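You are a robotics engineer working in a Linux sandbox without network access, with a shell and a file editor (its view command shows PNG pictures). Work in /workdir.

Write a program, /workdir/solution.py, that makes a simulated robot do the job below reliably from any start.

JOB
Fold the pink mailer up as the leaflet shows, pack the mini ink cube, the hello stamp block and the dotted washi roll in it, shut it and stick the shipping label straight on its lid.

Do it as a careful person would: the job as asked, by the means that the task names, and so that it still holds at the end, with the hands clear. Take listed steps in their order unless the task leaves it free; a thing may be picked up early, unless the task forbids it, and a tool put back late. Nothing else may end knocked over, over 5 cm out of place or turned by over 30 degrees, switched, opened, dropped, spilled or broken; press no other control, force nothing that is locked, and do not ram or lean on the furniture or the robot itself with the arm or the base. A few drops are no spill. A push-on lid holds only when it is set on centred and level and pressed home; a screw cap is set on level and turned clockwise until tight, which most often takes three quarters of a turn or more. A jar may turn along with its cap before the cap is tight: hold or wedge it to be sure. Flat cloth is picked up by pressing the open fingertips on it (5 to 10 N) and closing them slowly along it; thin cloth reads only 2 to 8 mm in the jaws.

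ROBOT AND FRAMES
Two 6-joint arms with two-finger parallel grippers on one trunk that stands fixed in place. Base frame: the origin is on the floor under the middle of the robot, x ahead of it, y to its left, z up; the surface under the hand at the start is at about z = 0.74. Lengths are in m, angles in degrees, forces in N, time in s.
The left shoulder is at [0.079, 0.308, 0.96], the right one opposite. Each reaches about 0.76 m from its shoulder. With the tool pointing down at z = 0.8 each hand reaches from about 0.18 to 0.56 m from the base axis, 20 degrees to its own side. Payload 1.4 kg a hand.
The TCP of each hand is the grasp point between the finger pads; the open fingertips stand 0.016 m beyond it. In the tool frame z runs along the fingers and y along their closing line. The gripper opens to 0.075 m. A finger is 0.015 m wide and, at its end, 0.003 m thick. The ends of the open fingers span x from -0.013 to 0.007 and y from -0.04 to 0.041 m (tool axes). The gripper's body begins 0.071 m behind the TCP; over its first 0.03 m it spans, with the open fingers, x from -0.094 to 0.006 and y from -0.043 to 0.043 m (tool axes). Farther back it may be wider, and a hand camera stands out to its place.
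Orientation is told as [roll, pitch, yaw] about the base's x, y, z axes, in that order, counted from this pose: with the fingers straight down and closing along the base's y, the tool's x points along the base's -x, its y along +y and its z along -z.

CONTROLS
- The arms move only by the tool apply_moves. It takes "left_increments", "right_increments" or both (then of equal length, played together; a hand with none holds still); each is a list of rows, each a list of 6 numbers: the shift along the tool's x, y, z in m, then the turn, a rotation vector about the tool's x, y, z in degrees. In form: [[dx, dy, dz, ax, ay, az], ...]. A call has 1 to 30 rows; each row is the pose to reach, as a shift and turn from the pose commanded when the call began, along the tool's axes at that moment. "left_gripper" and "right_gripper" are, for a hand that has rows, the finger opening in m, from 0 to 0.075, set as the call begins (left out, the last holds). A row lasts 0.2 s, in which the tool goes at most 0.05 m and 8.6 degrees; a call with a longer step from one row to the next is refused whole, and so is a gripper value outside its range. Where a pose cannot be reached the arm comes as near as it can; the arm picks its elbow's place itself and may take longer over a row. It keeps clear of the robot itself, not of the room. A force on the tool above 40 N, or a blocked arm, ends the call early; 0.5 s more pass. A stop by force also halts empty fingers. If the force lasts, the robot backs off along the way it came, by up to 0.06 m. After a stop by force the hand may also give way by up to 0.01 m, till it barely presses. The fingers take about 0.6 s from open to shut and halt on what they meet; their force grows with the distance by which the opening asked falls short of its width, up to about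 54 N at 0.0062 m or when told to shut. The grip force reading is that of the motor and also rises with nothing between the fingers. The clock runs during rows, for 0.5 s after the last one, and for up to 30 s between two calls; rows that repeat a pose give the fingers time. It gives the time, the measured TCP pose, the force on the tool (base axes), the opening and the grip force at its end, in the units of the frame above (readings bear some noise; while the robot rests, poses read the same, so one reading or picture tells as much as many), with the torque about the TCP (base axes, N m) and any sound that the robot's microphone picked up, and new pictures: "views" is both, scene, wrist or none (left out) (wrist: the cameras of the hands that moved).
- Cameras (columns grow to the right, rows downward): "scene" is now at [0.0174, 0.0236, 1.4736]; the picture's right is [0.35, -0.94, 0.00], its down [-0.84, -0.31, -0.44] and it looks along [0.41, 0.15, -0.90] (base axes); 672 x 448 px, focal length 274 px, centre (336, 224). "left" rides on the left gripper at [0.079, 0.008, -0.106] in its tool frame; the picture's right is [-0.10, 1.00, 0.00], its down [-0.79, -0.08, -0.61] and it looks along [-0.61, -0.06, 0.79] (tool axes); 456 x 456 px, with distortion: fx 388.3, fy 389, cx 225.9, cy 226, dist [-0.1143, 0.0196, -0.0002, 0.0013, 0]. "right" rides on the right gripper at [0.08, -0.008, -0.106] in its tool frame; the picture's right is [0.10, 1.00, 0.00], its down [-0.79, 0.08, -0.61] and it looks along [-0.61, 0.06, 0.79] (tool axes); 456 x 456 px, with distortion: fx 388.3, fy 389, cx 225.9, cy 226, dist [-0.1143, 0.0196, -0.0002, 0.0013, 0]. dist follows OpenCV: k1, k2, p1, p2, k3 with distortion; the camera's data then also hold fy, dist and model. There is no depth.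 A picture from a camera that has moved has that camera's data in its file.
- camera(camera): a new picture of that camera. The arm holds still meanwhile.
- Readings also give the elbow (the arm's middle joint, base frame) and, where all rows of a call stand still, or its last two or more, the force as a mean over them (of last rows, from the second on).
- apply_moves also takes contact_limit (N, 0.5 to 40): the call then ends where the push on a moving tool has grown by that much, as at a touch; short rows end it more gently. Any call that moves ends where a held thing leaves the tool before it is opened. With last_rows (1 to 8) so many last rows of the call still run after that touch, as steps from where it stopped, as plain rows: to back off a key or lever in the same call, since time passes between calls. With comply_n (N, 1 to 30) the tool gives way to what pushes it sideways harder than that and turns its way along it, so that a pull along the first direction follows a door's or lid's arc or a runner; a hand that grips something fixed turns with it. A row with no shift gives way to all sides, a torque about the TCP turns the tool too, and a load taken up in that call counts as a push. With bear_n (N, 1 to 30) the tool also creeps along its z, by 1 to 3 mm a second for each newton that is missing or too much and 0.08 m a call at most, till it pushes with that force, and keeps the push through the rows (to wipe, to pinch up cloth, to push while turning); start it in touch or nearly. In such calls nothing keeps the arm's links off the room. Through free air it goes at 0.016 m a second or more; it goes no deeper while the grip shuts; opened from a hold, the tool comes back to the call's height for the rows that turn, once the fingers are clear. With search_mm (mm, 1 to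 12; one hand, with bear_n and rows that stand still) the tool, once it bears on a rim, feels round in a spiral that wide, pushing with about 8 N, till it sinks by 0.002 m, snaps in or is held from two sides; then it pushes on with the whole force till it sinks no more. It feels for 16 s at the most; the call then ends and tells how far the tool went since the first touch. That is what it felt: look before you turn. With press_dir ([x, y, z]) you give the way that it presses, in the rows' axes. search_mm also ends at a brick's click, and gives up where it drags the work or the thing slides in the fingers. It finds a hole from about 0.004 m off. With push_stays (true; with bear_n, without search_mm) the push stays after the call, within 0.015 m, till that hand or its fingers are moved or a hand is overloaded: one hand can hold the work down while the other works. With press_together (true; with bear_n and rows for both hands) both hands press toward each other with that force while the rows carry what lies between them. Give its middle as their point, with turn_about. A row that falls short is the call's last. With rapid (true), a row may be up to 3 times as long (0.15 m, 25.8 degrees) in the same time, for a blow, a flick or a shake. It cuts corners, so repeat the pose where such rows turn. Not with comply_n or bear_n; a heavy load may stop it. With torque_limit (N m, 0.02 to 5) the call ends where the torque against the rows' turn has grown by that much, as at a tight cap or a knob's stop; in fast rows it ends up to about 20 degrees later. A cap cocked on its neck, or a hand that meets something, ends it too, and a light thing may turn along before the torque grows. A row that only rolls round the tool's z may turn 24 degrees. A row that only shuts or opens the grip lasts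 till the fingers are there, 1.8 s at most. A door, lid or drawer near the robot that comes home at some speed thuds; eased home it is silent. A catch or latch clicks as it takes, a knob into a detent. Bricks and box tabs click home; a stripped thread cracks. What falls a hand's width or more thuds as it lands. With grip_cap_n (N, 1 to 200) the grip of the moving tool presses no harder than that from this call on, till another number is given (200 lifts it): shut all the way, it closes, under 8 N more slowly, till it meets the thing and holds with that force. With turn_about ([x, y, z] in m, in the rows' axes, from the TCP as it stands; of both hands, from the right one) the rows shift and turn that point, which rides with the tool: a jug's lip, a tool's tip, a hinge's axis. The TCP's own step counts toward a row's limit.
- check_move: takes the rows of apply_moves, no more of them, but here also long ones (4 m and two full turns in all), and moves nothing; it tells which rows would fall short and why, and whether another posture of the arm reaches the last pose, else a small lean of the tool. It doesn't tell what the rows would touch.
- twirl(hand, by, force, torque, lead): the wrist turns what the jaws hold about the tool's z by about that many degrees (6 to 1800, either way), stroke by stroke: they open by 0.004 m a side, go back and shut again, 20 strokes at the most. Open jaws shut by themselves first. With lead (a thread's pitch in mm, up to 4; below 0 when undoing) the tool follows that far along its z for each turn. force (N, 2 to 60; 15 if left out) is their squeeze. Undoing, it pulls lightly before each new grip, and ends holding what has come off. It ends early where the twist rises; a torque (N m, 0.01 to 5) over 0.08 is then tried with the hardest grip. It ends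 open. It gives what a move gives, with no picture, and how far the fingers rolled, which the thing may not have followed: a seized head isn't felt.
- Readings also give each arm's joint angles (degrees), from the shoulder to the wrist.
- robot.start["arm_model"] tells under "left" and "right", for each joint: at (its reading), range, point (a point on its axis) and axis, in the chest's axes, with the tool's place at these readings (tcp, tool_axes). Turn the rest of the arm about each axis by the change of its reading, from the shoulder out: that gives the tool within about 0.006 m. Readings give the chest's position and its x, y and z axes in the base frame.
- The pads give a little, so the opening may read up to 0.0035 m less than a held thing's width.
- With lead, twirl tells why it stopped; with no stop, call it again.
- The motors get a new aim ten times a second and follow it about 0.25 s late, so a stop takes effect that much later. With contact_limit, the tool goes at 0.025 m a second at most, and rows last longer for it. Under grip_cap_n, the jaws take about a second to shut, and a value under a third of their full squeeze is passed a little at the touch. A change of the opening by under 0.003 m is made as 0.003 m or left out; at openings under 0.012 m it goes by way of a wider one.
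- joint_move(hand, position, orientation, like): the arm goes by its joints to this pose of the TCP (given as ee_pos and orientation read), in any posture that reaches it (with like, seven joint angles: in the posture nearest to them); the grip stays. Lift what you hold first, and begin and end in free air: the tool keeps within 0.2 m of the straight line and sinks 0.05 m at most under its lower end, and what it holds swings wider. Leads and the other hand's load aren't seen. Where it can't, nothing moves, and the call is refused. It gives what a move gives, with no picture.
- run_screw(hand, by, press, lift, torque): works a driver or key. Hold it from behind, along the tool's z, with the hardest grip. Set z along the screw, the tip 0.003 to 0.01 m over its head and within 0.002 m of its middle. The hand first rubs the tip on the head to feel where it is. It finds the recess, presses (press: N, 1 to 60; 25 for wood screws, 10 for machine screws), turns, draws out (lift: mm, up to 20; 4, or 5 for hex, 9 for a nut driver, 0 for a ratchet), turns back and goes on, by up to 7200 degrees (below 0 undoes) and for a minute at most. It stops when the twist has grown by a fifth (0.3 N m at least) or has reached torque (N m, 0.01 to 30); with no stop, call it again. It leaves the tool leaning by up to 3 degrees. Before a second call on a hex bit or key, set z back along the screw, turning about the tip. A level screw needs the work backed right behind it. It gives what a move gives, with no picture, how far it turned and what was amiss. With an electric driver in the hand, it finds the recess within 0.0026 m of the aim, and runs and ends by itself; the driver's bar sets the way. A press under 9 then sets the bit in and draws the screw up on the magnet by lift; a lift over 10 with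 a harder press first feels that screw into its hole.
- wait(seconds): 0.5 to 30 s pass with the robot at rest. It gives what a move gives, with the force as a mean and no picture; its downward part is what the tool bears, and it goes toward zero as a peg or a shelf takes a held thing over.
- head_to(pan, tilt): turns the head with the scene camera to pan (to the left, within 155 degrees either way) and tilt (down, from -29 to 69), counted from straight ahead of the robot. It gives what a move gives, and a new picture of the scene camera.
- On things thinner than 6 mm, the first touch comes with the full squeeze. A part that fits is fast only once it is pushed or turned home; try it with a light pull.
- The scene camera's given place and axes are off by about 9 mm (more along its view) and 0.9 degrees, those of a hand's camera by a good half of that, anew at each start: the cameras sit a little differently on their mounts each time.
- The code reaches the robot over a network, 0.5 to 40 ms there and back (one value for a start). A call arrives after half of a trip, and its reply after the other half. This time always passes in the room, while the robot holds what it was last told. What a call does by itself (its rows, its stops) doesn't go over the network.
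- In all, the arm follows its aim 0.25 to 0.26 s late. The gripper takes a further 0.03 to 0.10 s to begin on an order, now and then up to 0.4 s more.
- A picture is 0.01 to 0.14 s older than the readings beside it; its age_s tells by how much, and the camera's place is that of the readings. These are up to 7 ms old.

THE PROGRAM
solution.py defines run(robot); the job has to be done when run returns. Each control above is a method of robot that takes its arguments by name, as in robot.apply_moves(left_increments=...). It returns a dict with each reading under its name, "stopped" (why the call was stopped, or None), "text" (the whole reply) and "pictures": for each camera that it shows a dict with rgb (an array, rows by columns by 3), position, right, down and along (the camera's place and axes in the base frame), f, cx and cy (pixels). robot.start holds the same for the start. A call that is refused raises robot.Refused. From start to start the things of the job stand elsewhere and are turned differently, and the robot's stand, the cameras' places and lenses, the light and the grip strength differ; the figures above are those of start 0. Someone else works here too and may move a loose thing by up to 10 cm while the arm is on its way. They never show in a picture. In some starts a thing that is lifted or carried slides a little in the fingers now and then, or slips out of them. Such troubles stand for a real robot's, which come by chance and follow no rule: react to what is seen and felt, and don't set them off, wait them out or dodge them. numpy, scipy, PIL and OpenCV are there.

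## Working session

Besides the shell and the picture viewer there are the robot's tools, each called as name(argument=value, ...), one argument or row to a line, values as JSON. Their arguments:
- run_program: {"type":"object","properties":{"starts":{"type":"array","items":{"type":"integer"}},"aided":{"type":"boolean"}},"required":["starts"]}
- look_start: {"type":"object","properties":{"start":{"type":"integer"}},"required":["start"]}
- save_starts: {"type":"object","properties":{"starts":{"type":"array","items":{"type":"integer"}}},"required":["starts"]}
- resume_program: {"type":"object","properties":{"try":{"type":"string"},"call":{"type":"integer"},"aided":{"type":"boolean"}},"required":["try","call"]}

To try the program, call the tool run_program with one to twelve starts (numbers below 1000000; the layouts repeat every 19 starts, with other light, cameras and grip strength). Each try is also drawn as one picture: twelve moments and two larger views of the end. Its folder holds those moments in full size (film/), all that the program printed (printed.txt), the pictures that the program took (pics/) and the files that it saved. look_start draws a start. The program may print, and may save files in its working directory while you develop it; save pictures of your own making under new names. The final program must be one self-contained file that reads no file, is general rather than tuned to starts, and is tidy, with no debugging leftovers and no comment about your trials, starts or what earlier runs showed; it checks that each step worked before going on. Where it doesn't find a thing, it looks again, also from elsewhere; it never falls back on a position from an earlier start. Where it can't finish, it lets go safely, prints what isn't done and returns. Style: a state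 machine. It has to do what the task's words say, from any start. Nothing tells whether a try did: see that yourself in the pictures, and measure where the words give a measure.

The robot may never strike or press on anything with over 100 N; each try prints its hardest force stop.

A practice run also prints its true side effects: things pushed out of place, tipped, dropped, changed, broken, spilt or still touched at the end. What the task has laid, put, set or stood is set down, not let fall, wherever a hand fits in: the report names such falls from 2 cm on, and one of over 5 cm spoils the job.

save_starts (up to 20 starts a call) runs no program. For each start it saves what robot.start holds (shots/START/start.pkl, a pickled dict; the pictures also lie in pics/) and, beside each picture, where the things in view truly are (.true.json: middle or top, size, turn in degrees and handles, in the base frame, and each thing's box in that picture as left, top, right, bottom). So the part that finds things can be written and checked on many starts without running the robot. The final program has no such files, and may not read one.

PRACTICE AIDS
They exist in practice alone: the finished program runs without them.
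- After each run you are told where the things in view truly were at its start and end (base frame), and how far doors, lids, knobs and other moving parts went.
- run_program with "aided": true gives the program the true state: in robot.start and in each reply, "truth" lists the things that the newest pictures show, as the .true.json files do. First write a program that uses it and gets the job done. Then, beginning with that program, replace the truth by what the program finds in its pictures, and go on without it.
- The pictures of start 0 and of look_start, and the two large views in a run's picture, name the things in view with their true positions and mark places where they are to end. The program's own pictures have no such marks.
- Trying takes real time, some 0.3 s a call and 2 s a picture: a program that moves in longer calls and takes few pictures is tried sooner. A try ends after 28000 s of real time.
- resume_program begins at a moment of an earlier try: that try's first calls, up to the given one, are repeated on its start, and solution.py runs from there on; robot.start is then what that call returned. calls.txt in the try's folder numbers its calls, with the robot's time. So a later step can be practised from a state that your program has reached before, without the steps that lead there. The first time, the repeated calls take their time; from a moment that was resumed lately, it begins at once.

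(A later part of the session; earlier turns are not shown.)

```bash
cd /workdir && wc -l src/*.py && ls runs | tail -8 && cat src/60_job.py
```

```text
   233 src/10_geometry.py
   123 src/20_mailer.py
   182 src/30_vision.py
   109 src/35_things.py
   248 src/40_tracker.py
   225 src/50_motion.py
   249 src/55_hand.py
   410 src/58_strokes.py
   615 src/60_job.py
  2394 total
079_start101
079_start103
079_start104
079_start97
079_start98
080_start103
081_start103
082_start103
# ---------------------------------------------------------------------------------------------
# Sliding the blank to where both hands can work on it

BLANK_MIDDLE = frame((38, 0, 0))
FINGER_SPOTS = np.array([(-28, 204, 0), (-28, -204, 0), (-76, 135, 0), (214, 76, 0)])  # where fingers touch the mat
NEAREST_SPOTS = lattice([-170], (-140, 140), [0])  # how near the robot the hands come
FARTHEST_SPOTS = lattice([250], (-215, 215), [130])  # how far the wrists swing out behind the mailer


def work_place(room, angles):
    """Where the mailer should lie with such folds. That is where it lies now, if it does well enough there."""
    bulk = np.vstack([card_points(folded(np.eye(4), angles), ["flap"])[::3], FARTHEST_SPOTS])
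    fingers = FINGER_SPOTS[:3 if angles.get("back", 0) > 10 else 4] * (1, SIDE[leading_hand(room)], 1)
    _, mat_y, mat_yaw = plan_of(room.mat)

    def worth(plans):
        x, y, yaw = plans.T
        ahead, aside, up = place(inverse(room.mat), spread_out(bulk, plans)).T
        middle = place(inverse(room.label.pose), spread_out(BLANK_MIDDLE[None, :3, 3], plans))[:, 0]
        lacks = [np.minimum(ahead - LEAFLET_SLOPE * up - LEAFLET_FOOT, 250 - np.abs(aside)).max(axis=0) + 14,
                 (np.abs(place(inverse(room.mat), spread_out(fingers, plans))[..., :2]) - MAT).max(axis=(1, 2)) + 10,
                 250 - norm(middle - np.clip(middle, *np.transpose(FEEDER))),
                 (178 - spread_out(NEAREST_SPOTS, plans)[..., 0].min(axis=1)) / 2]
        return -(4 * np.maximum(lacks, 0).sum(axis=0) + 0.6 * np.abs(x - 355) + 2 * np.abs(wrap(yaw - mat_yaw / 4))
                 + 0.2 * np.abs(y - mat_y - 10) + 0.5 * np.maximum(np.abs(y) - 70, 0))

    now = plan_of(room.tracker.box)
    best = best_plan(worth, vec(350, 0, mat_yaw / 4), 160, 4, 0, 1)
    return lying(*(now if np.diff(worth(np.array([now, best])))[0] < 18 else best))


def leading_hand(room):
    """The hand that begins the folding: the left one, unless the mat lies far to the right."""
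    return "left" if room.mat[1, 3] > -110 else "right"


def in_slot(slot, camera_side, tilt, y=76.7, z=0.8, cant=6):
    """One tip of the open fingers in a slot of the floor, the other a little above the card."""
    finger = 30 * slot * (1 if camera_side else -1)
    return stance((0, slot * y, z + 6 * sin(tilt)), camera_side, (tilt, camera_side + 180), (cant, 90 * slot),
                  at=(0, finger, 0))


def drag(room, goal):
    """Takes the blank along by a slot, as far towards the goal as one hand can."""
    body, tracker = room.body, room.tracker
    stops = [tracker.box @ BLANK_MIDDLE, goal @ BLANK_MIDDLE]
    if apart(*stops)[1] > 25:
        stops[1:1] = [frame(stops[1][:3, 3] + (-12, 8, 0), stop[:3, :3]) for stop in stops]
    path = [stop @ inverse(BLANK_MIDDLE) for stop in stops[:1] + in_steps({"blank": stops}, 25, 12)["blank"]]
    reached, hand, hook = 1, None, None
    for name in sorted(HANDS, key=lambda name: -SIDE[name] * goal[1, 3]):
        points = room.obstacles(name)
        points = points[points[:, 2] > 6]
        for tilt, camera_side, slot in itertools.product((0, 9, 18), (180, 0), (SIDE[name], -SIDE[name])):
            pose = in_slot(slot, camera_side, tilt, z=8)
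            count = len(list(itertools.takewhile(lambda stop: room.allows(name, [stop @ pose], 60, points, 8), path)))
            if count > reached:
                reached, hand, hook = count, name, functools.partial(in_slot, slot, camera_side, tilt)
    require(hand, "no hand can take the mailer along")
    for _ in range(2):
        room.travel(hand, tracker.box @ hook(81, 25), 60)
        room.look([hand])
        if apart(body.goal(hand), tracker.box @ hook(81, 25))[0] < 8:
            break
    body.move(hand, tracker.box @ hook(81, 6), speed=40)
    body.settle(hand)
    body.move(hand, tracker.box @ hook(81, 2), push=-1.5 * EZ)
    inward = unit((tracker.box @ (hook(70) - hook(80)))[:3, 3])
    body.move(hand, tracker.box @ hook(64, 1), speed=10, push=0.7 * inward - EZ)
    body.move(hand, *(tracker.box @ shifted(hook(73), x * EX) for x in (6, -6, 0)), speed=20, push=-2 * EZ)
    aim = end = path[reached - 1]
    body.move(hand, *(stop @ hook() for stop in path[:reached]), speed=45, push=-2 * EZ)
    for _ in range(4):
        tracker.put_box(*plan_of(end), 20, 15)
        room.look([hand])
        lost = apart(body.pose(hand), tracker.box @ hook())[0] > 18
        if lost or norm(vec(*apart(end, tracker.box)) / (4, 1.5)) < 1:
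            break
        aim = blend(tracker.box, end, 0.9) @ inverse(tracker.box) @ aim
        body.move(hand, aim @ hook(), speed=25, push=-2 * EZ)
    eased = lying(*plan_of(body.pose(hand) @ inverse(hook())))
    body.move(hand, *(eased @ hook(77.5, z, cant) for z, cant in ((1, 6), (3, 0), (14, -10), (36, -10))), speed=40)


# ---------------------------------------------------------------------------------------------
# Carrying the things to pack

GRIP_ON_ITEMS = 14.0
LEANS = (10, -12, 35, -28)


def gap_for(item):
    return 2 * item.half[1] + 18


def is_packed(item, box):
    return (np.abs(place(inverse(box), item.pose[:3, 3])[:2]) < (42, 66)).all()


def in_the_way(item, spot, box):
    """Whether an item at a spot lies where the card or the hands pass low during the folding."""
    local = np.abs(place(inverse(box), spot)[:2] - [(-20, 0), (100, 0)])
    return norm(np.maximum(local - [(70, 240), (215, 212)], 0)).min() < item.radius


def grasps(room, hand, item, pose, leans, points):
    """The grasps, as (side, lean), with which a hand can take or leave an item that has a pose."""
    sides = sorted(range(0, 360, item.symmetry), key=lambda side: abs(wrap(plan_of(pose)[2] + side)))
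    for lean, side in itertools.product(leans, sides):
        grasp = pose @ item.grasp(side, lean)
        if room.allows(hand, [shifted(grasp, 4 * EZ), shifted(grasp, 40 * EZ)], gap_for(item), points, 8):
            yield side, lean


def can_carry(room, hand, item, stops, points):
    return room.allows(hand, in_steps({hand: stops}, 40, 20)[hand], 2 * item.half[1], points, 8)


def hand_beside(box, spot):
    return "left" if place(inverse(box), spot)[1] > 0 else "right"


def way_into_box(box, hand, item):
    """The hand's poses that bring a held item from beside the mailer to just above its place in it."""
    x, y, _ = item.berth[:3, 3]
    stops = [(x - 6, 175 * SIDE[hand], 28), (x - 6, 125 * SIDE[hand], 70), (x - 6, y, 70), (x - 2, y, 26), (x, y, 23),
             (x, y, CARD + 4)]
    return [box @ frame(stop) @ item.grasp(0, item.lean) for stop in stops]


def packing_grasp(room, hand, item, pose, box, points):
    """A grasp with which an item that has this pose can go straight into the mailer, or None."""
    for grasp in grasps(room, hand, item, pose, [item.lean], points):
        if can_carry(room, hand, item, [shifted(pose @ item.grasp(*grasp), 28 * EZ), way_into_box(box, hand, item)[0]], points):
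            return grasp
    return None


def parking(room, item, box, for_folding):
    """A hand, a grasp and a free pose to which they can bring an item, best one fit to pack it from."""
    others = [thing for thing in room.items if thing is not item]
    card = card_points(room.tracker.panels())
    spots = [spot for spot in place(room.mat, lattice(range(-170, 171, 20), range(-372, 373, 12), [0]))
             if not (for_folding and in_the_way(item, spot + 8 * unit(box[:3, 3] - spot), box))
             and norm(card - spot).min() > item.radius + 15
             and all(norm(spot - thing.pose[:3, 3]) > item.radius + thing.radius + 22 for thing in others)]
    spots.sort(key=lambda spot: norm(spot - item.pose[:3, 3]) + 2 * max(0, 400 - spot[0]))
    points = {hand: room.obstacles(hand, item) for hand in HANDS}
    picks = {hand: list(grasps(room, hand, item, item.pose, LEANS, points[hand])) for hand in HANDS}
    for packable, spot, yaw in itertools.product((True, False), spots[:120:3], (0, -45, 45, 90)[:1 + item.symmetry // 60]):
        pose, hand = lying(*spot[:2], yaw), hand_beside(box, spot)
        if not picks[hand] or packable and not packing_grasp(room, hand, item, pose, box, points[hand]):
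            continue
        for (side, lean), pick in itertools.product(grasps(room, hand, item, pose, LEANS, points[hand]), picks[hand]):
            stops = [shifted(stop, 25 * EZ) for stop in (item.pose @ item.grasp(*pick), pose @ item.grasp(side, lean))]
            if pick[1] == lean and apart(*stops)[1] < 120 and can_carry(room, hand, item, stops, points[hand]):
                return hand, pick, pose @ lying(0, 0, side - pick[0])
    raise Trouble(f"there is no way to put the {item.name} aside")


def pick(room, hand, item, grasp):
    """Takes hold of an item, after looking once more where it is."""
    body = room.body
    planned = item.pose @ item.grasp(*grasp)
    room.travel(hand, shifted(planned, 36 * EZ), OPEN)
    require(room.sees(item, body.view(hand)), f"the {item.name} is not where it was")
    pose = min((item.pose @ item.grasp(side, grasp[1]) for side in range(0, 360, item.symmetry)),
               key=lambda pose: apart(pose, planned)[1])
    if item.symmetry < 90:
        pose[:3, :3] = planned[:3, :3]
    require((np.array(apart(pose, planned)) < (14, 12)).all(), f"the {item.name} has been moved")
    body.move(hand, shifted(pose, 22 * EZ), gap=gap_for(item))
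    body.move(hand, pose, speed=40)
    body.settle(hand)
    body.grip(hand, 0, grip_cap_n=GRIP_ON_ITEMS)
    room.load = hand, item, pose
    carry(room, shifted(pose, 8 * EZ))


def carry(room, *poses, speed=70.0):
    hand, item, _ = room.load
    for pose in poses:
        room.body.move(hand, pose, speed=speed)
        require(is_held(room), f"the {item.name} is not in the fingers")


def is_held(room):
    hand, item, _ = room.load
    return abs(room.body.gap(hand) - 2 * item.half[1]) < 6


def put_down(room, rise):
    """Lowers the held item the last 4 mm, until it stands, and leaves it."""
    (hand, item, _), body = room.load, room.body
    body.settle(hand)
    pose = shifted(body.goal(hand), -4 * EZ)
    body.move(hand, pose, speed=20, push=-1.5 * EZ)
    body.move(hand, pose)
    body.grip(hand, 2 * item.half[1] + 7)
    room.load = None
    body.move(hand, shifted(pose, 22 * EZ), speed=40)
    body.move(hand, shifted(pose, rise))
    body.arms[hand].in_step = False


def put_back(room):
    """Returns the item to where it was taken, if it is still in the fingers."""
    hand, _, home = room.load
    if is_held(room):
        here = room.body.pose(hand)
        height = max(here[2, 3], 85 if apart(here, home)[0] > 60 else 0, home[2, 3] + 4)
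        carry(room, *(shifted(pose, (height - pose[2, 3]) * EZ) for pose in (here, home)), shifted(home, 4 * EZ))
        put_down(room, 40 * EZ)
    else:
        room.load = None
        room.body.grip(hand, min(room.body.gap(hand) + 10, OPEN))
        room.body.move(hand, shifted(room.body.goal(hand), 40 * EZ))


def put_aside(room, item, box, for_folding):
    hand, grasp, pose = parking(room, item, box, for_folding)
    pick(room, hand, item, grasp)
    start, end = room.body.goal(hand), pose @ item.grasp(*grasp)
    line = np.linspace(item.pose[:3, 3], pose[:3, 3], 20)
    crowded = any(norm(line - thing.pose[:3, 3]).min() < 85 for thing in room.items if thing is not item)
    rise = 25 if crowded else 9
    carry(room, shifted(start, (rise - 8) * EZ), shifted(end, rise * EZ), shifted(end, 4 * EZ))
    put_down(room, 40 * EZ)
    item.pose = pose
    require(room.sees(item, room.body.view(hand)), f"the {item.name} is not where it was put")


# ---------------------------------------------------------------------------------------------
# The label. It is pinched by the end that overhangs its feeder and then stands out flat from the fingers.

LABEL_FREE = 58.0
LABEL_PLACE = vec(0, -20, 56)  # its middle on the shut lid


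def label_grip(point, camera_side, heading, pitch=50, gap=0):
    """Fingers pointing ahead and down, one above the other, the camera to the left (1) or right (-1)."""
    z, x = vec(*polar(heading), 0), camera_side * vec(*polar(heading + 90), 0)
    return frame(point, turn(pitch * EY) @ np.array([x, cross(z, x), z]).T) @ frame((0, -camera_side * gap / 2, 0))


def laying(style, slope, up=0, back=0, gap=0):
    """The hand's pose when the label's far end is on the lid and the rest slopes up to the fingers."""
    return label_grip(LABEL_PLACE + (38 - LABEL_FREE * cos(slope) - back, 0, LABEL_FREE * sin(slope) + up), *style, gap=gap)


# ---------------------------------------------------------------------------------------------
# The state machine. Each state does one step, checks it and names the next state.

class Job:
    TRIES = 4

    def __init__(self, robot):
        self.robot, self.tracker = robot, Tracker()
        self.body = Body(robot, self.tracker)
        self.room = Room(self.body)
        self.hands = {name: Hand(name, self.room) for name in HANDS}
        self.worker, self.helper = self.hands.values()
        self.state, self.failures = "survey", 0
        self.label_style = None

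    def swap_roles(self):
        self.worker, self.helper = self.helper, self.worker

    def angle(self, crease):
        return self.tracker.angles[crease]

    def measure(self, **bent):
        """Looks at the creases just worked; those that exist twice are meant on the worker's side."""
        names = [name.replace("_", " ") for name in bent]
        self.room.look(bent={name if name in CREASES else f"{self.worker.name} {name}": angle
                             for name, angle in zip(names, bent.values())})

    def park(self):
        for name, hand in self.hands.items():
            hand.let_go()
            self.room.park(name)

    # -- getting ready

    def survey(self):
        room, tracker = self.room, self.tracker
        self.body.note(self.robot.head_to(pan=(0, -25, 25)[self.failures % 3], tilt=64))
        room.find_mat()
        self.body.swing(room.parked)
        view = room.find_mat()
        tracker.find_box(view, plan_of(room.mat), 240, 180)
        tracker.loosen(30, 3)
        tracker.update([view])
        require(tracker.agreement() > 0.6, "the mailer is not in sight")
        for thing in (room.label, *room.items):
            if not room.sees(thing, view):
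                room.search(thing)
            room.furnish()
        return "calibrate"

    def calibrate(self):
        """Learns the arms' and the cameras' errors by looking at the blank's corners from many sides."""
        room, tracker = self.room, self.tracker
        corners = [(x, s * y, 0) for x, y in ((-100, 85), (-54, 120), (54, 120), (104, 90), (200, 72)) for s in (1, -1)]
        self.park()
        for hand in HANDS:
            handy = vec(330, tracker.box[1, 3] + 100 * SIDE[hand], 0)
            targets = sorted(place(tracker.box, corners), key=lambda corner: norm(corner - handy))[:3]
            views = []
            for count, bearing in enumerate(((180, -15, 180, 260), (100, 0, 0, 225), (60, 25, 130, 215), (150, 25, 110, 225),
                                             (200, 30, 90, 215), (235, 5, 90, 205), (170, -5, 180, 195), (90, 22, 90, 235))):
                sights = (room.vantage(hand, targets[(count + k) % 3], *bearing) for k in range(3))
                views += itertools.islice(filter(None, sights), 1)
            require(len(views) >= 4, f"the {hand} camera cannot get near the mailer")
            tips = find_fingertips(views)
            require(tips is not None, f"the {hand} camera does not show its fingertips")
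            tracker.fit_fingertips(views[0], tips)
            tracker.update(views, (60, 40, 25, 12, 7, 4, 3))
            require(tracker.agreement() > 0.7, f"the {hand} camera's pictures do not agree")
            room.park(hand)
        room.look([])
        view = room.find_mat()
        for thing in (room.label, *room.items):
            room.sees(thing, view)
        room.furnish()
        return "make_room"

    def make_room(self):
        room = self.room
        box = work_place(room, {})
        for item in sorted(room.items, key=lambda item: -norm(item.pose[:3, 3] - box[:3, 3])):
            if in_the_way(item, item.pose[:3, 3], box):
                room.search(item)
                put_aside(room, item, box, for_folding=True)
                return "make_room"
        if self.worker.name != leading_hand(room):
            self.swap_roles()
        return "square_up"

    def square_up(self):
        for _ in range(4):
            goal = work_place(self.room, self.tracker.angles)
            if max(apart(goal, self.tracker.box)) < 1:
                return "raise_lid" if self.angle("back") < 22 else "stand_ear"
            self.park()
            drag(self.room, goal)
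            self.park()
            self.room.look([])
        raise Trouble("the mailer does not come to lie square")

    # -- folding the tray

    def raise_lid(self):
        hold_floor(self.helper)
        if self.angle("back") < 10:
            pry_lid(self.worker, (5.5, 6.5, 5, 7.5)[self.failures])
            self.measure(back=17)
        swing_lid(self.worker, 78)
        self.measure(back=33)
        require(self.angle("back") >= 22, "the back wall does not stay up")
        return "square_up"

    def stand_ear(self):
        hold_floor(self.helper)
        if self.worker.angle("front ear") < 12:
            pry_front_ear(self.worker, (4.5, 6, 5, 7)[self.failures])
            self.measure(front_ear=30)
            require(self.worker.angle("front ear") >= 12, "the front ear did not come off the mat")
        else:
            self.worker.approach(at_flat_ear(30, 62))
        stand_front_ear(self.worker)
        self.measure(front_ear=88)
        require(self.worker.angle("front ear") > 68, "the front ear does not stand")
        return "lift_front"

    def lift_front(self):
        hold_floor(self.helper)
        lift_front_wall(self.worker)
        self.measure(front=38)
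        require(self.angle("front") > 24, "the front wall does not stay up")
        return "stand_back"

    def stand_back(self):
        self.worker.stand_by()
        hold_side_flap(self.helper)
        harder = self.failures if self.angle("back") > 60 else 0
        bend_back_wall_over(self.worker, 149 + harder, 9 + harder)
        self.measure(back=88)
        require(self.angle("back") > 84 - 2 * self.failures, "the back wall does not stand")
        return "first_back_ear"

    def first_back_ear(self):
        hold_side_flap(self.helper)
        tuck_back_ear(self.worker, 157)
        self.measure(back=75, back_ear=92)
        require(self.worker.angle("back ear") >= TUCKED, "a back ear does not stay in")
        if self.angle("back") < 85:
            swing_lid(self.worker, 97)
            self.measure(back=88)
        return "stand_front"

    def stand_front(self):
        hold_side_wall(self.worker)
        raise_front_wall(self.helper)
        self.tracker.expect("front", 89, 1.5)
        return "side_wall"

    def side_wall(self):
        hand = self.worker
        hold_front_wall(self.helper)
        if hand.angle("outer") > 25:
            regain_side_wall(hand)
        else:
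            if hand.angle("top") < 12:
                curl_side_flap(hand, (5, 6, 4.5, 7)[self.failures])
                self.measure(top=28)
                require(hand.angle("top") >= 12, "the side flap did not come off the mat")
            raise_side_wall(hand)
        roll_side_wall(hand)
        click_side_wall(hand)
        shape = LOCKED_SIDE if self.body.clicked else SPRUNG_SIDE
        for crease, angle in shape.items():
            self.tracker.expect(f"{hand.name} {crease}", angle, 4)
        self.measure(outer=shape["outer"])
        require(hand.angle("outer") > 80, "the side wall did not lock")
        self.tracker.lock({f"{hand.name} {crease}": angle for crease, angle in LOCKED_SIDE.items()})
        self.tracker.lock({"front": 89.5, "back": 89.5})
        if not self.body.clicked:
            press_side_wall(hand)
        return "pack" if self.helper.angle("outer") > 80 else "change_sides"

    def change_sides(self):
        self.helper.stand_by()
        self.swap_roles()
        return "other_ears"

    def other_ears(self):
        hold_front_wall(self.helper)
        if self.worker.angle("back ear") < TUCKED:
            tuck_back_ear(self.worker, 147 + 3 * self.failures)
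            self.measure(back_ear=92)
        if self.worker.angle("front ear") < TUCKED:
            tuck_front_ear(self.worker, 154 + 3 * self.failures)
            self.measure(front_ear=92)
        require(min(self.worker.angle("back ear"), self.worker.angle("front ear")) >= TUCKED, "an ear does not stay in")
        return "side_wall"

    # -- packing

    def pack(self):
        room = self.room
        self.park()
        view = room.look([])[0]
        for item in room.items:
            if not room.sees(item, view) and not is_packed(item, self.tracker.box):
                room.search(item)
        loose = [item for item in room.items if not is_packed(item, self.tracker.box)]
        if not loose:
            return "wing"
        item, box = loose[0], self.tracker.box
        hand = hand_beside(box, item.pose[:3, 3])
        grasp = packing_grasp(room, hand, item, item.pose, box, room.obstacles(hand, item))
        if not grasp:
            put_aside(room, item, box, for_folding=False)
            return "pack"
        pick(room, hand, item, grasp)
        carry(room, shifted(self.body.goal(hand), 20 * EZ), *way_into_box(box, hand, item)[:2])
        room.look([hand])
        carry(room, *way_into_box(self.tracker.box, hand, item)[2:], speed=50)
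        put_down(room, self.tracker.box[:3, :3] @ (-8, 0, 75))
        item.pose = self.tracker.box @ item.berth
        return "pack"

    # -- shutting

    def wing(self):
        self.worker.stand_by()
        hold_front_wall(self.helper)
        fold_wing(self.worker)
        self.measure(wing=91)
        require(self.worker.angle("wing") > 78, "a wing does not stay folded")
        if self.helper.angle("wing") > 70:
            return "tuck_flap"
        self.swap_roles()
        return "wing"

    def tuck_flap(self):
        hold_front_wall(self.helper)
        fold_tuck_flap(self.worker)
        self.measure(flap=45)
        require(self.angle("flap") > 30, "the tuck flap does not stay folded")
        return "shut"

    def shut(self):
        hand, tracker = self.worker, self.tracker
        hold_wall_top(self.helper)
        if self.angle("lid") > FLAP_INSIDE:
            hand.approach(on_lid(55), 52)
        else:
            if self.angle("lid") > 33:
                open_lid(hand)
                self.measure(lid=20)
            steer_lid(hand, (1, 2, 2.6, 1.6)[self.failures])
        press_lid(hand)
        hand.stand_by()
        tracker.find_angle([self.body.view(name) for name in HANDS], "lid")
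        tracker.expect("flap", 89 if self.angle("lid") > FLAP_INSIDE else 48, 1)
        self.measure(lid=self.angle("lid"))
        require(self.angle("lid") > 86, "the lid does not stay shut")
        tracker.lock({"back": 91, "lid": 91, "flap": 89, "left wing": 90, "right wing": 90})
        return "take_label"

    # -- labelling

    def take_label(self):
        room, body, label = self.room, self.body, self.room.label
        name = "left" if label.pose[1, 3] > self.tracker.box[1, 3] else "right"
        self.worker, self.helper = self.hands[name], self.hands[OTHER[name]]
        self.worker.let_go()
        self.helper.stand_by()
        points = room.obstacles(name, label)

        def pose(x, up, style):
            return label.pose @ label_grip((x, 0, label.height + up), *style)

        styles = [(side * SIDE[name], heading * side * SIDE[name]) for heading in (10, 0, 20, -10, -20, -35, -48) for side in (1, -1)]
        style = next((style for style in styles if room.allows(
            name, [pose(-40, 30, style), pose(-32, 4, style), pose(-10, 80, style),
                   self.tracker.box @ laying(style, 53, 25), self.tracker.box @ laying(style, 10, 4, 20)], 10, points, 6)), None)
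        require(style, "the label is out of reach")
        self.label_style = style
        room.travel(name, pose(-58, 62, style), 30)
        require(room.sees(label, body.view(name)), "the label is not on its feeder")
        body.move(name, pose(-40, 20, style), pose(-32, 0, style))
        body.settle(name)
        body.move(name, pose(-19, -1, style), pose(-19, 6, style), speed=20)
        body.move(name, pose(-21, 3, style), gap=16)
        body.move(name, pose(-23, 2, style), gap=0, grip_cap_n=15)
        body.grip(name, 0)
        body.move(name, *(pose(x, up, style) for x, up in ((-20, 15), (-10, 35), (-5, 55), (-10, 80))), speed=30)
        return "lay_label"

    def lay_label(self):
        body, name, style = self.body, self.worker.name, self.label_style
        body.move(name, self.tracker.box @ laying(style, 53, 50), speed=80)
        require(not self.room.sees(self.room.label, body.view("scene")), "the label has stayed on its feeder")
        for up in (16, 5):
            self.room.look()
            body.move(name, self.tracker.box @ laying(style, 53, up), speed=40)
            body.settle(name)
        body.move(name, *(self.tracker.box @ laying(style, slope) for slope in (48, 35, 20, 10)), speed=30)
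        return "leave_label"

    def leave_label(self):
        """The label sticks to the lower finger, so it is held down while that is drawn away."""
        body, name, style, box = self.body, self.worker.name, self.label_style, self.tracker.box
        hold_label(self.helper)
        body.move(name, box @ laying(style, 10, gap=10), gap=10)
        body.move(name, *(box @ laying(style, 10, *way, 10) for way in ((-2, 22), (0, 55), (25, 55))), speed=20)
        require(norm(self.worker.miss()) < 8, "the label does not come off the finger")
        body.arms[name].in_step = False
        return "press_label"

    def press_label(self):
        hand = self.worker

        def pose(x, y, up):
            return stance((LABEL_PLACE + (x, y, up)) * (1, SIDE[hand.name], 1), 180, (18, 90))

        self.helper.stand_by()
        hand.approach(pose(31, 0, 25))
        for x, y in itertools.product(np.linspace(32, -32, 6), (0, 17, -17)):
            hand.stroke([pose(x, y, up) for up in (8, 0, 0, 0, 0, 11)], np.outer((0, -1, -7, -7, 0, 0), EZ))
        hand.by(0, 0, 40)
        return "finish"

    def finish(self):
        self.park()
        self.room.look([])
        label = Thing("label on the lid", "white", (75, 50, LABEL_PLACE[2] - CARD), 180)
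        self.room.search(label)
        x, y, yaw = plan_of(inverse(self.tracker.box @ frame(LABEL_PLACE)) @ label.pose)
        require(np.hypot(x, y) < 14 and abs(wrap(yaw, 180)) < 7, "the label is not straight in its place")
        print("The mailer is folded, packed, shut and labelled.")

    # -- when a step fails

    def recover(self):
        """Frees the hands. A front wall that nothing else holds up yet is kept for the next try."""
        if self.room.load:
            put_back(self.room)
        if self.state not in ("lay_label", "leave_label"):
            self.worker.back_off()
        if self.state == "side_wall" and self.helper.holds == "pinch":
            pinch_wall(self.helper)
        else:
            self.helper.back_off()

    def step(self):
        try:
            if self.failures:
                self.recover()
            self.state, self.failures = getattr(self, self.state)(), 0
        except Trouble as trouble:
            print(f"{self.state}: {trouble}")
            self.failures += 1
            if self.failures == self.TRIES:
                self.state = None


def run(robot):
    job = Job(robot)
    while job.state:
        job.step()
```

```bash
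cd /workdir && cat src/58_strokes.py
```

```text
# ---------------------------------------------------------------------------------------------
# Holding the mailer still

def hold_floor(hand):
    press_on(hand, "floor", stance((0, 42, CARD), 90, (35, 90), at=(6, 0, 0)), 56, 24)


def hold_side_wall(hand):
    press_on(hand, "side wall", stance((-10, 110, CARD), 100, (36, 100), at=(6, 0, 0)), 40, 26)


def hold_side_flap(hand):
    press_on(hand, "side flap", stance((-12, 172, CARD), 125, (38, 125), at=(6, 0, 0)), 30, 18)


def hold_wall_top(hand):
    press_on(hand, "wall top", stance((10, 79, 56.5), 190, (31, 90)), 0, 17, inward=0.15)


def hold_label(hand):
    spot = (LABEL_PLACE + 25 * EX) * (1, SIDE[hand.name], 1)
    poses = [stance(spot, camera_side, (lean, 90)) for camera_side in (90, 135, 180) for lean in (8, 15, 28, 40)]
    press_on(hand, "label", max(poses, key=hand.room_at), 0, 14)


def press_on(hand, part, pose, gap, force, inward=0.0):
    if hand.holds != part:
        hand.approach(shifted(pose, 22 * EZ), gap)
        hand.go(shifted(pose, 8 * EZ), speed=40)
        hand.settle()
        hand.holds = part
        for push in (2, force):
            hand.go(pose, speed=20, push=-push * vec(0, inward, 1))
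        require(norm(hand.miss() / (24, 24, 11)) < 1, f"the fingers do not stay on the {part}")


def on_front_wall(z):
    return stance((-HALF_DEPTH, 45, z), 90, (42, 90), at=(6, 0, 0))


def hold_front_wall(hand):
    if hand.holds != "pinch":
        hand.approach(on_front_wall(80), 34)
        hand.go(on_front_wall(33))
        hand.settle()
        pinch_wall(hand)


def pinch_wall(hand):
    hand.holds = "pinch"
    hand.pinch(30)
    require(0.5 < hand.gap() < 9, "the front wall is not in the fingers")
    hand.go(hand.here(), push=-14 * EZ)


# ---------------------------------------------------------------------------------------------
# Folding. A crease keeps a good half of its greatest bend, so most are bent well past their place.
# Card that lies flat is first raised by friction, with a fingertip pressed against its edge.

def polar(angle):
    return vec(cos(angle), sin(angle))


def pry_lid(hand, force):
    """Raises the lid and the back wall a little by the tuck flap's side edge."""
    def pose(angle, out=0, up=0):
        point = (HALF_DEPTH + 163 * cos(angle), 67.4 + out, 163 * sin(angle) + up)
        return stance(point, 180, (max(25, angle), 180), (6, 90), at=(6, 30, 0))

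    def push(angle, inward, onward):
        return -onward * sin(angle), -inward, onward * cos(angle)

    hand.approach(pose(0, 8, 20), 60)
    hand.go(pose(0, 7, 1), speed=40)
    hand.go(pose(0, 3), speed=20, push=push(0, 1, -2.5))
    hand.go(pose(0), push=push(0, force, -2.5))
    up, down = range(4, 49, 4), range(44, 19, -4)
    hand.go(*map(pose, up), push=[push(angle, force, 1) for angle in up])
    hand.dwell(1.5)
    hand.go(*map(pose, down), pose(20, 10), push=[push(angle, force * (angle - 20) / 28, 0) for angle in down])
    hand.go(pose(20, 20, 40))


def behind_lid(angle, radius=168, off=0):
    lean, depth, towards, y = between(angle, (8, 56, 9, 117, 52), (22, 56, 9, 130, 38), (35, 56, 8, 128, 38),
                                      (60, 55, 5, 102, 38), (85, 54, 1, 88, 38), (125, 40, 0, 86, 40))
    return stance(on("lid", (HALF_DEPTH + radius, y, -depth - off), back=angle), 180, (lean, towards), at=(6, 0, 0))


def lift_lid(hand, top):
    """Slips the shut fingers under the raised tuck flap and swings the back wall up to an angle.
    Returns the angle from which they did."""
    start = max(8.0, hand.tracker.angles["back"] - 8)
    hand.approach(shifted(behind_lid(start), vec(0, 84 - behind_lid(start)[1, 3], 6)))
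    hand.go(shifted(hand.here(), vec(0, -10, -6)), behind_lid(start))
    angles = np.linspace(start, top, 12)
    hand.stroke(map(behind_lid, angles), [(-0.7 * sin(angle), -0.8, 0.7 * cos(angle)) for angle in angles], 70)
    return start


def swing_lid(hand, top):
    """Bends the back wall to an angle and lets it spring back."""
    start = lift_lid(hand, top)
    hand.go(*map(behind_lid, np.linspace(top, max(start, top / 3), 6)), speed=90)
    hand.by(0, 50, 10)


def bend_back_wall_over(hand, top, force):
    def near_crease(angle):
        return behind_lid(angle, 44, max(0, 140 - angle) / 2)

    lift_lid(hand, 135)
    hand.go(near_crease(135))
    hand.stroke(map(near_crease, (135, 142, top, top)), [(-2.2, 0, 0), (-3.3, 0, -2), *[force * vec(-0.5, 0, -0.65)] * 2], 20)
    hand.dwell(8)
    hand.go(*map(near_crease, range(140, 109, -10)))
    hand.by(16, 0, 0)
    hand.by(0, 110, 0)


def bend_far(hand, pose, push, start, end, way_in):
    """Leads a small panel from one angle to another, holds it there and lets it spring back."""
    hand.approach(shifted(pose(start - 20), way_in))
    hand.go(shifted(pose(start - 20), 18 * EY), pose(start - 20))
    angles = np.linspace(start - 10, end, int((end - start) / 10) + 2)
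    hand.go(*map(pose, angles), push=[push(angle) for angle in angles])
    hand.dwell(8)
    hand.go(*map(pose, range(140, 9, -10)), shifted(pose(0), way_in), speed=80)


def tuck_back_ear(hand, end):
    back = hand.tracker.angles["back"]

    def pose(ear):
        lean, towards, height, sag = between(
            ear, (0, 42, 83, 10, 0), (22, 48, 84, 10, 0), (45, 50, 85, 12, 0), (68, 55, 90, 17, 0), (85, 60, 102, 22, 0),
            (92, 54, 135, 27, 0), (105, 45, 155, 27, 0), (130, 45, 164, 26, 6), (160, 45, 173, 25, 8))
        point = on("left back ear", (HALF_DEPTH + height, EAR_HINGE + 38, -6), back=back - sag, left_back_ear=ear)
        return stance(point, 170, (lean, towards))

    bend_far(hand, pose, lambda ear: (*(-1.2 * polar(ear)), 0), hand.angle("back ear") - 12, end, (0, 35, 30))


def tuck_front_ear(hand, end):
    def pose(ear):
        camera_side, lean, towards, height = between(
            ear, (-20, 98, 36, 108, 12), (60, 106, 42, 110, 12), (85, 108, 43, 104, 14), (120, 94, 46, 90, 16),
            (160, 88, 50, 76, 20))
        point = (-HALF_DEPTH - height, EAR_HINGE + 38, -3 - 4 * abs(sin(ear)))
        return stance(on("left front ear", point, front=89, left_front_ear=ear), camera_side, (lean, towards))

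    bend_far(hand, pose, lambda ear: (*(1.2 * polar(-ear)), 0), hand.angle("front ear") - 2, end, (0, 25, 40))


def fold_wing(hand):
    def pose(wing):
        lean, towards = between(wing, (0, 52, 82), (50, 56, 84), (90, 58, 105), (120, 58, 135), (160, 58, 165))
        sway = 6 * cos(wing) * np.clip(wing / 15, 0, 1)
        point = on("left wing", (LID_HINGE + 47, WING_HINGE + 37, -6), back=90, lid=sway, left_wing=wing)
        return stance(point, 170, (lean, towards))

    bend_far(hand, pose, lambda wing: (*(-2.2 * (wing > 0) * polar(wing)), 0), hand.angle("wing") - 5, 160, (-5, 40, 10))


def at_flat_ear(angle, radius=47, up=0, tilt=-2):
    return stance((-72, EAR_HINGE + radius * cos(angle), radius * sin(angle) + up), 180, (tilt, 90), at=(0, -1.8, 0))


def pry_front_ear(hand, force):
    hand.approach(at_flat_ear(0, 56, 30))
    hand.go(at_flat_ear(0, 55, 10))
    hand.go(at_flat_ear(0, 54, 1), speed=40)
    hand.go(at_flat_ear(0, 50), speed=20, push=(0, -1, -2.5))
    hand.go(at_flat_ear(0), push=(0, -force, -2.5))
    angles = range(10, 71, 10)
    pushes = [(0, *(0.5 * polar(a + 90) - np.interp(a, (30, 70), (force, 2)) * polar(a))) for a in angles]
    hand.stroke(map(at_flat_ear, angles), pushes, 42)
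    hand.go(at_flat_ear(60, 60), at_flat_ear(30, 62))


def stand_front_ear(hand):
    hand.go(*(at_flat_ear(*spot, tilt=15) for spot in ((5, 52), (5, 42), (25, 34))),
            *(at_flat_ear(angle, 32, tilt=10) for angle in range(45, 151, 15)), push=(0, -0.5, 0))
    hand.dwell(8)
    hand.go(*(at_flat_ear(angle, 32, tilt=10) for angle in range(135, 59, -15)))
    hand.by(0, 5, 35)


def lift_front_wall(hand):
    """Bends the front wall up, using its standing ear as a handle."""
    def pose(front, up=0):
        point = on("left front ear", (-82, 120, CARD / 2), front=front, left_front_ear=90)
        return stance(point + up * EZ, 180, (front / 4, 0), at=(0, 0, -6))

    start = hand.tracker.angles["front"]
    hand.approach(pose(start, 30), 34)
    hand.go(pose(start))
    hand.settle()
    hand.holds = "pinch"
    hand.pinch(6)
    angles = np.linspace(start + 3, 92, 18)
    hand.stroke(map(pose, angles), [5 * vec(sin(angle + 42), 0, cos(angle + 42)) for angle in angles], 30)
    hand.dwell(3)
    hand.stroke(map(pose, (82, 72, 62)), np.zeros((3, 3)), 40)
    hand.let_go()


def raise_front_wall(hand):
    """Pushes the half raised front wall upright with one finger and takes hold of it."""
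    def pose(front):
        x, y, z = on("front", (-104.3, 45, 0), front=front)
        return stance((x, y, max(z - 20, 6)), 90, (42, 90), at=(6, -28, 0))

    angles = np.linspace(hand.tracker.angles["front"], 90, 8)
    hand.approach(shifted(pose(angles[0]), vec(-9, 0, 45)), 56)
    hand.go(shifted(pose(angles[0]), vec(-9, 0, 0)))
    hand.stroke(map(pose, angles), [(3, 0, 2 * cos(angle)) for angle in angles], 40)
    hand.go(shifted(on_front_wall(22), vec(16, 0, 9)), gap=32, push=(2, 0, 0), speed=25)
    hand.go(shifted(on_front_wall(22), vec(4, 0, 8)), gap=10, speed=25)
    hand.go(on_front_wall(22), speed=30)
    pinch_wall(hand)


def on_side_flap(outer, top, inner, reach):
    """y and z of a point on the back of the side flap's last panel."""
    return (vec(HALF_WIDTH, CARD / 2) + WALL * polar(outer) + (INNER_HINGE - TOP_HINGE) * polar(outer + top)
            + reach * polar(outer + top + inner) + 1.8 * polar(outer + top + inner - 90))


def at_side_flap(spot, tilt=-2, gap=0):
    """The fingertip that is nearer the middle at (y, z)."""
    lean = np.interp(spot[0], (120, 165), (22, 0))
    return stance((-28, *spot), 180, (lean, 180), (tilt, 90), at=(6, -gap / 2 - 1, 0))


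def curl_side_flap(hand, force):
    """Raises the side flap's end, after easing its creases out of the way they lay."""
    def seat(push):
        hand.go(at_side_flap((202, 4)), at_side_flap((200, 1)), speed=50)
        hand.go(at_side_flap((196, 0.5)), speed=20, push=(0, -1, -2.5))
        hand.go(at_side_flap((195, 0.5)), push=(0, -push, -2.5))

    def pose(angle, radius=57):
        return at_side_flap(vec(138, 0.3) + radius * polar(angle))

    hand.approach(at_side_flap((204, 40)))
    hand.go(at_side_flap((204, 10)))
    seat(force - 1)
    hand.go(pose(13), speed=20, push=(0, 1 - force, 0))
    hand.go(*[pose(13, 58)] * 5, pose(13, 64), push=[(0, -push, 0) for push in (2, 1.3, 0.8, 0.4, 0, 0)])
    seat(force)
    angles = range(5, 76, 5)
    pushes = [(0, *(0.5 * polar(min(a, 42) + 90) - np.interp(a, (30, 60, 75), (force + 1, 4, 2.5)) * polar(min(a, 42))))
              for a in angles]
    hand.stroke(map(pose, angles), pushes)
    hand.go(at_side_flap((175, 45)), at_side_flap((202, 40)))


def raise_side_wall(hand):
    """Stands the outer wall up and brings the rest of the flap over its top."""
    hand.travel(at_side_flap((202, 40)))
    hand.go(at_side_flap((200, 12), 6))
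    for gap, stages in ((0, ((0, 30, 5), (0, 38, 8), (3, 42, 10), (10, 48, 11), (20, 50, 11), (30, 50, 11), (40, 52, 11))),
                        (16, ((50, 54, 12),)), (33, ((60, 58, 12),)), (50, ((70, 62, 13), (78, 66, 13)))):
        poses, pushes = [], []
        for outer, top, inner in stages:
            tilt, slope = np.interp(outer, (0, 10, 40, 78), (6, 10, 10, 25)), outer + top + inner
            tip, edge = on_side_flap(outer, top, inner, 31), on_side_flap(outer, top, inner, 52)
            poses.append(at_side_flap(tip if slope > 101 - tilt else edge - 21 * polar(101 - tilt), tilt, gap))
            lever = (tip if slope > 91 else edge) - (HALF_WIDTH, CARD / 2)
            pushes.append((0, *force_for(lever, lever - WALL * polar(outer), (80, 65))))
        hand.stroke(poses, pushes, 45, gap=gap)


def force_for(first_lever, second_lever, moments):
    """The force in a plane that has given moments about two creases."""
    return np.linalg.solve([(-lever[1], lever[0]) for lever in (first_lever, second_lever)], moments)


def regain_side_wall(hand):
    """Stands up a side wall that has sprung open again, with the outer finger."""
    def pose(outer, out=0):
        spot = vec(HALF_WIDTH, 0) + 46 * polar(outer) + (2 + out) * polar(outer - 90)
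        return stance((-28, *spot), 180, (22, 180), (40 - outer / 5, 90), at=(6, 28, 0))

    hand.approach(shifted(pose(45, 8), 45 * EZ), 56)
    hand.go(pose(45, 8), *map(pose, range(48, 89, 8)), speed=40, push=(0, -1.5, 0))


def roll_side_wall(hand):
    """The outer finger stands the outer wall right up, and only then the inner one leads the rest down over the ears."""
    hand.body.clicked = False
    for top, inner, gap, reach, tilt, *push in (
            (62, 12, 41, 31, 28, -1.5, -0.5), (76, 16, 44, 31, 20, -0.7, -2), (80, 35, 39, 31, 10, 0, -3),
            (85, 52, 34, 33, 1, 0.5, -3), (90, 62, 30, 36, -2, 0.5, -2), (90, 70, 25, 37, -3, 0.5, -1),
            (90, 84, 15, 37, 0, 0.5, 1.5)):
        pose, lag = at_side_flap(on_side_flap(89, top, inner, reach), tilt, gap), 3 + inner / 18
        for _ in range(3):
            hand.go(pose, push=(0, *push), gap=gap, grip_cap_n=35)
            if hand.miss()[2] < lag:
                break
            hand.go(pose, push=(0, push[0] + 2.5, push[1]))  # frees the outer pad, which clings to the wall
        require(hand.miss()[2] < lag + 7, "the inner wall does not go down")


def click_side_wall(hand):
    """Squeezes the doubled wall, which brings its tab over the slot, and cants the fingers, which drags it down."""
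    def pose(tilt, depth):
        gap = 9 + depth * abs(sin(tilt))
        return at_side_flap((75, 55 - depth * cos(tilt) + gap * sin(tilt)), tilt, gap)

    hand.holds = "pinch"
    for depth, force in ((36, 9), (39, 14), (42, 5)):
        if not hand.body.clicked:
            for _ in range(3):
                hand.go(pose(1, depth), gap=17, push=(0, 1, 2))
                hand.pinch(35)
                if hand.gap() < 10.5:
                    break
            hand.go(*(pose(tilt, depth) for tilt in range(0, -12, -1)), push=(0, 0.5, -6), gap=0, grip_cap_n=force)
    hand.let_go()
    hand.by(0, 0, 20)


def press_side_wall(hand):
    press_on(hand, "wall top", stance((-5, 82, 57), 90, (7, 90), at=(6, 0, 0)), 24, 22)
    hand.let_go()


def fold_tuck_flap(hand):
    def pose(flap, out=0):
        bent = folded(np.eye(4), {"back": 90, "lid": -flap / 5.5, "flap": flap})["flap"]
        upright = folded(np.eye(4), {"back": 90})["flap"]
        return bent @ inverse(upright) @ stance((HALF_DEPTH, 46 + out, 168), 90, (50, 90), at=(6, 0, 0))

    start = max(0.0, hand.tracker.angles["flap"])
    hand.approach(pose(start, 55), 40)
    hand.go(pose(start))
    hand.settle()
    hand.holds = "pinch"
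    hand.pinch(25)
    hand.go(*map(pose, np.linspace(start, 83, 17)))
    hand.dwell(6)
    hand.go(*map(pose, range(80, 44, -5)))
    hand.go(hand.here(), gap=36)
    hand.holds = None
    hand.go(pose(45, 55))
    hand.body.arms[hand.name].in_step = False


def over_lid(point, lean, finger):
    return stance(point, 90, (28, 90), (lean, 180), at=(6, finger, 0))


def on_lid(lid):
    return over_lid(on("lid", (LID_HINGE + 67, 0, 0), back=90, lid=lid), 15, 26)


def open_lid(hand):
    """Swings a half shut lid back by its tuck flap."""
    def pose(lid):
        return stance(on("flap", (FLAP_HINGE + 16, 42, 24), back=90, lid=lid, flap=45), 180, (56, 95), at=(6, 0, 0))

    angles = np.linspace(hand.tracker.angles["lid"] + 3, -22, 10)
    hand.approach(shifted(pose(angles[0]), 55 * EY))
    hand.go(*map(pose, angles), pose(0), pose(25))
    hand.by(0, 55, 0)


def steer_lid(hand, softness):
    """Brings the lid down with the fingers apart: one tip bends the flap in behind the front wall, then the other
    bears on the lid. At first the lid gives way to the push on the flap, the more the softer its crease has become."""
    gap, hinge = 44, on("back", (LID_HINGE, 0, CARD / 2), back=90)

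    def stage(lid, flap, reach, *moments):
        point, crease = (on("flap", (FLAP_HINGE + x, 0, 0), back=90, lid=lid, flap=flap) for x in (reach, 0))
        return (over_lid(point, np.interp(lid, (20, 60), (22, 38)), -gap / 2),
                np.insert(force_for((point - hinge)[::2], (point - crease)[::2], moments), 1, 0))

    start = hand.tracker.angles["lid"]
    poses, pushes = zip(*(stage(start + softness * give, *rest) for give, *rest in (
        (0, 46, 36, 0, 0), (7, 55, 37, 50, 24), (11, 65, 37, 80, 45), (12, 78, 37, 90, 70), (12, 92, 37, 90, 100))))
    hand.approach(shifted(poses[0], vec(0, 90, 25)), gap)
    hand.go(shifted(poses[0], vec(4, 0, 14)))
    hand.settle()
    hand.stroke(poses, pushes, 35)
    extra = 0.0
    for lid, *rest in ((15, 106, 36, 110, 110), (30, 113, 35, 125, 110), (42, 115, 35, 135, 110), (53, 115, 35, 145, 110),
                       (63, 115, 34, 155, 110), (71, 110, 33, 170, 100)):
        pose, push = stage(max(lid, start + 12 * softness), *rest)
        goal = tip = (place(pose, (6, -gap / 2, 0)) - hinge) * (1, 0, 1)
        for _ in range(4):
            hand.stroke([pose, pose], [push - extra * unit(tip)] * 2, 35)
            tip = goal + hand.miss() * (1, 0, 1)
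            short = norm(tip) - norm(goal)
            extra = np.clip(extra + 0.25 * short, -0.5, 2.5)
            if short < 2.5:
                break
        require(short < 6, "the tuck flap does not bend in")
    hand.go(on_lid(76) @ frame((0, 26 - gap / 2, 0)), push=-3 * EZ)


def press_lid(hand):
    hand.go(on_lid(76), gap=52, push=-3 * EZ)
    hand.stroke(map(on_lid, (83, 90, 90, 90, 90)), -np.outer((4, 4, 7, 10, 14), EZ), 25)
    hand.dwell(5)
    hand.go(hand.here())
    hand.by(0, 0, 40)
```

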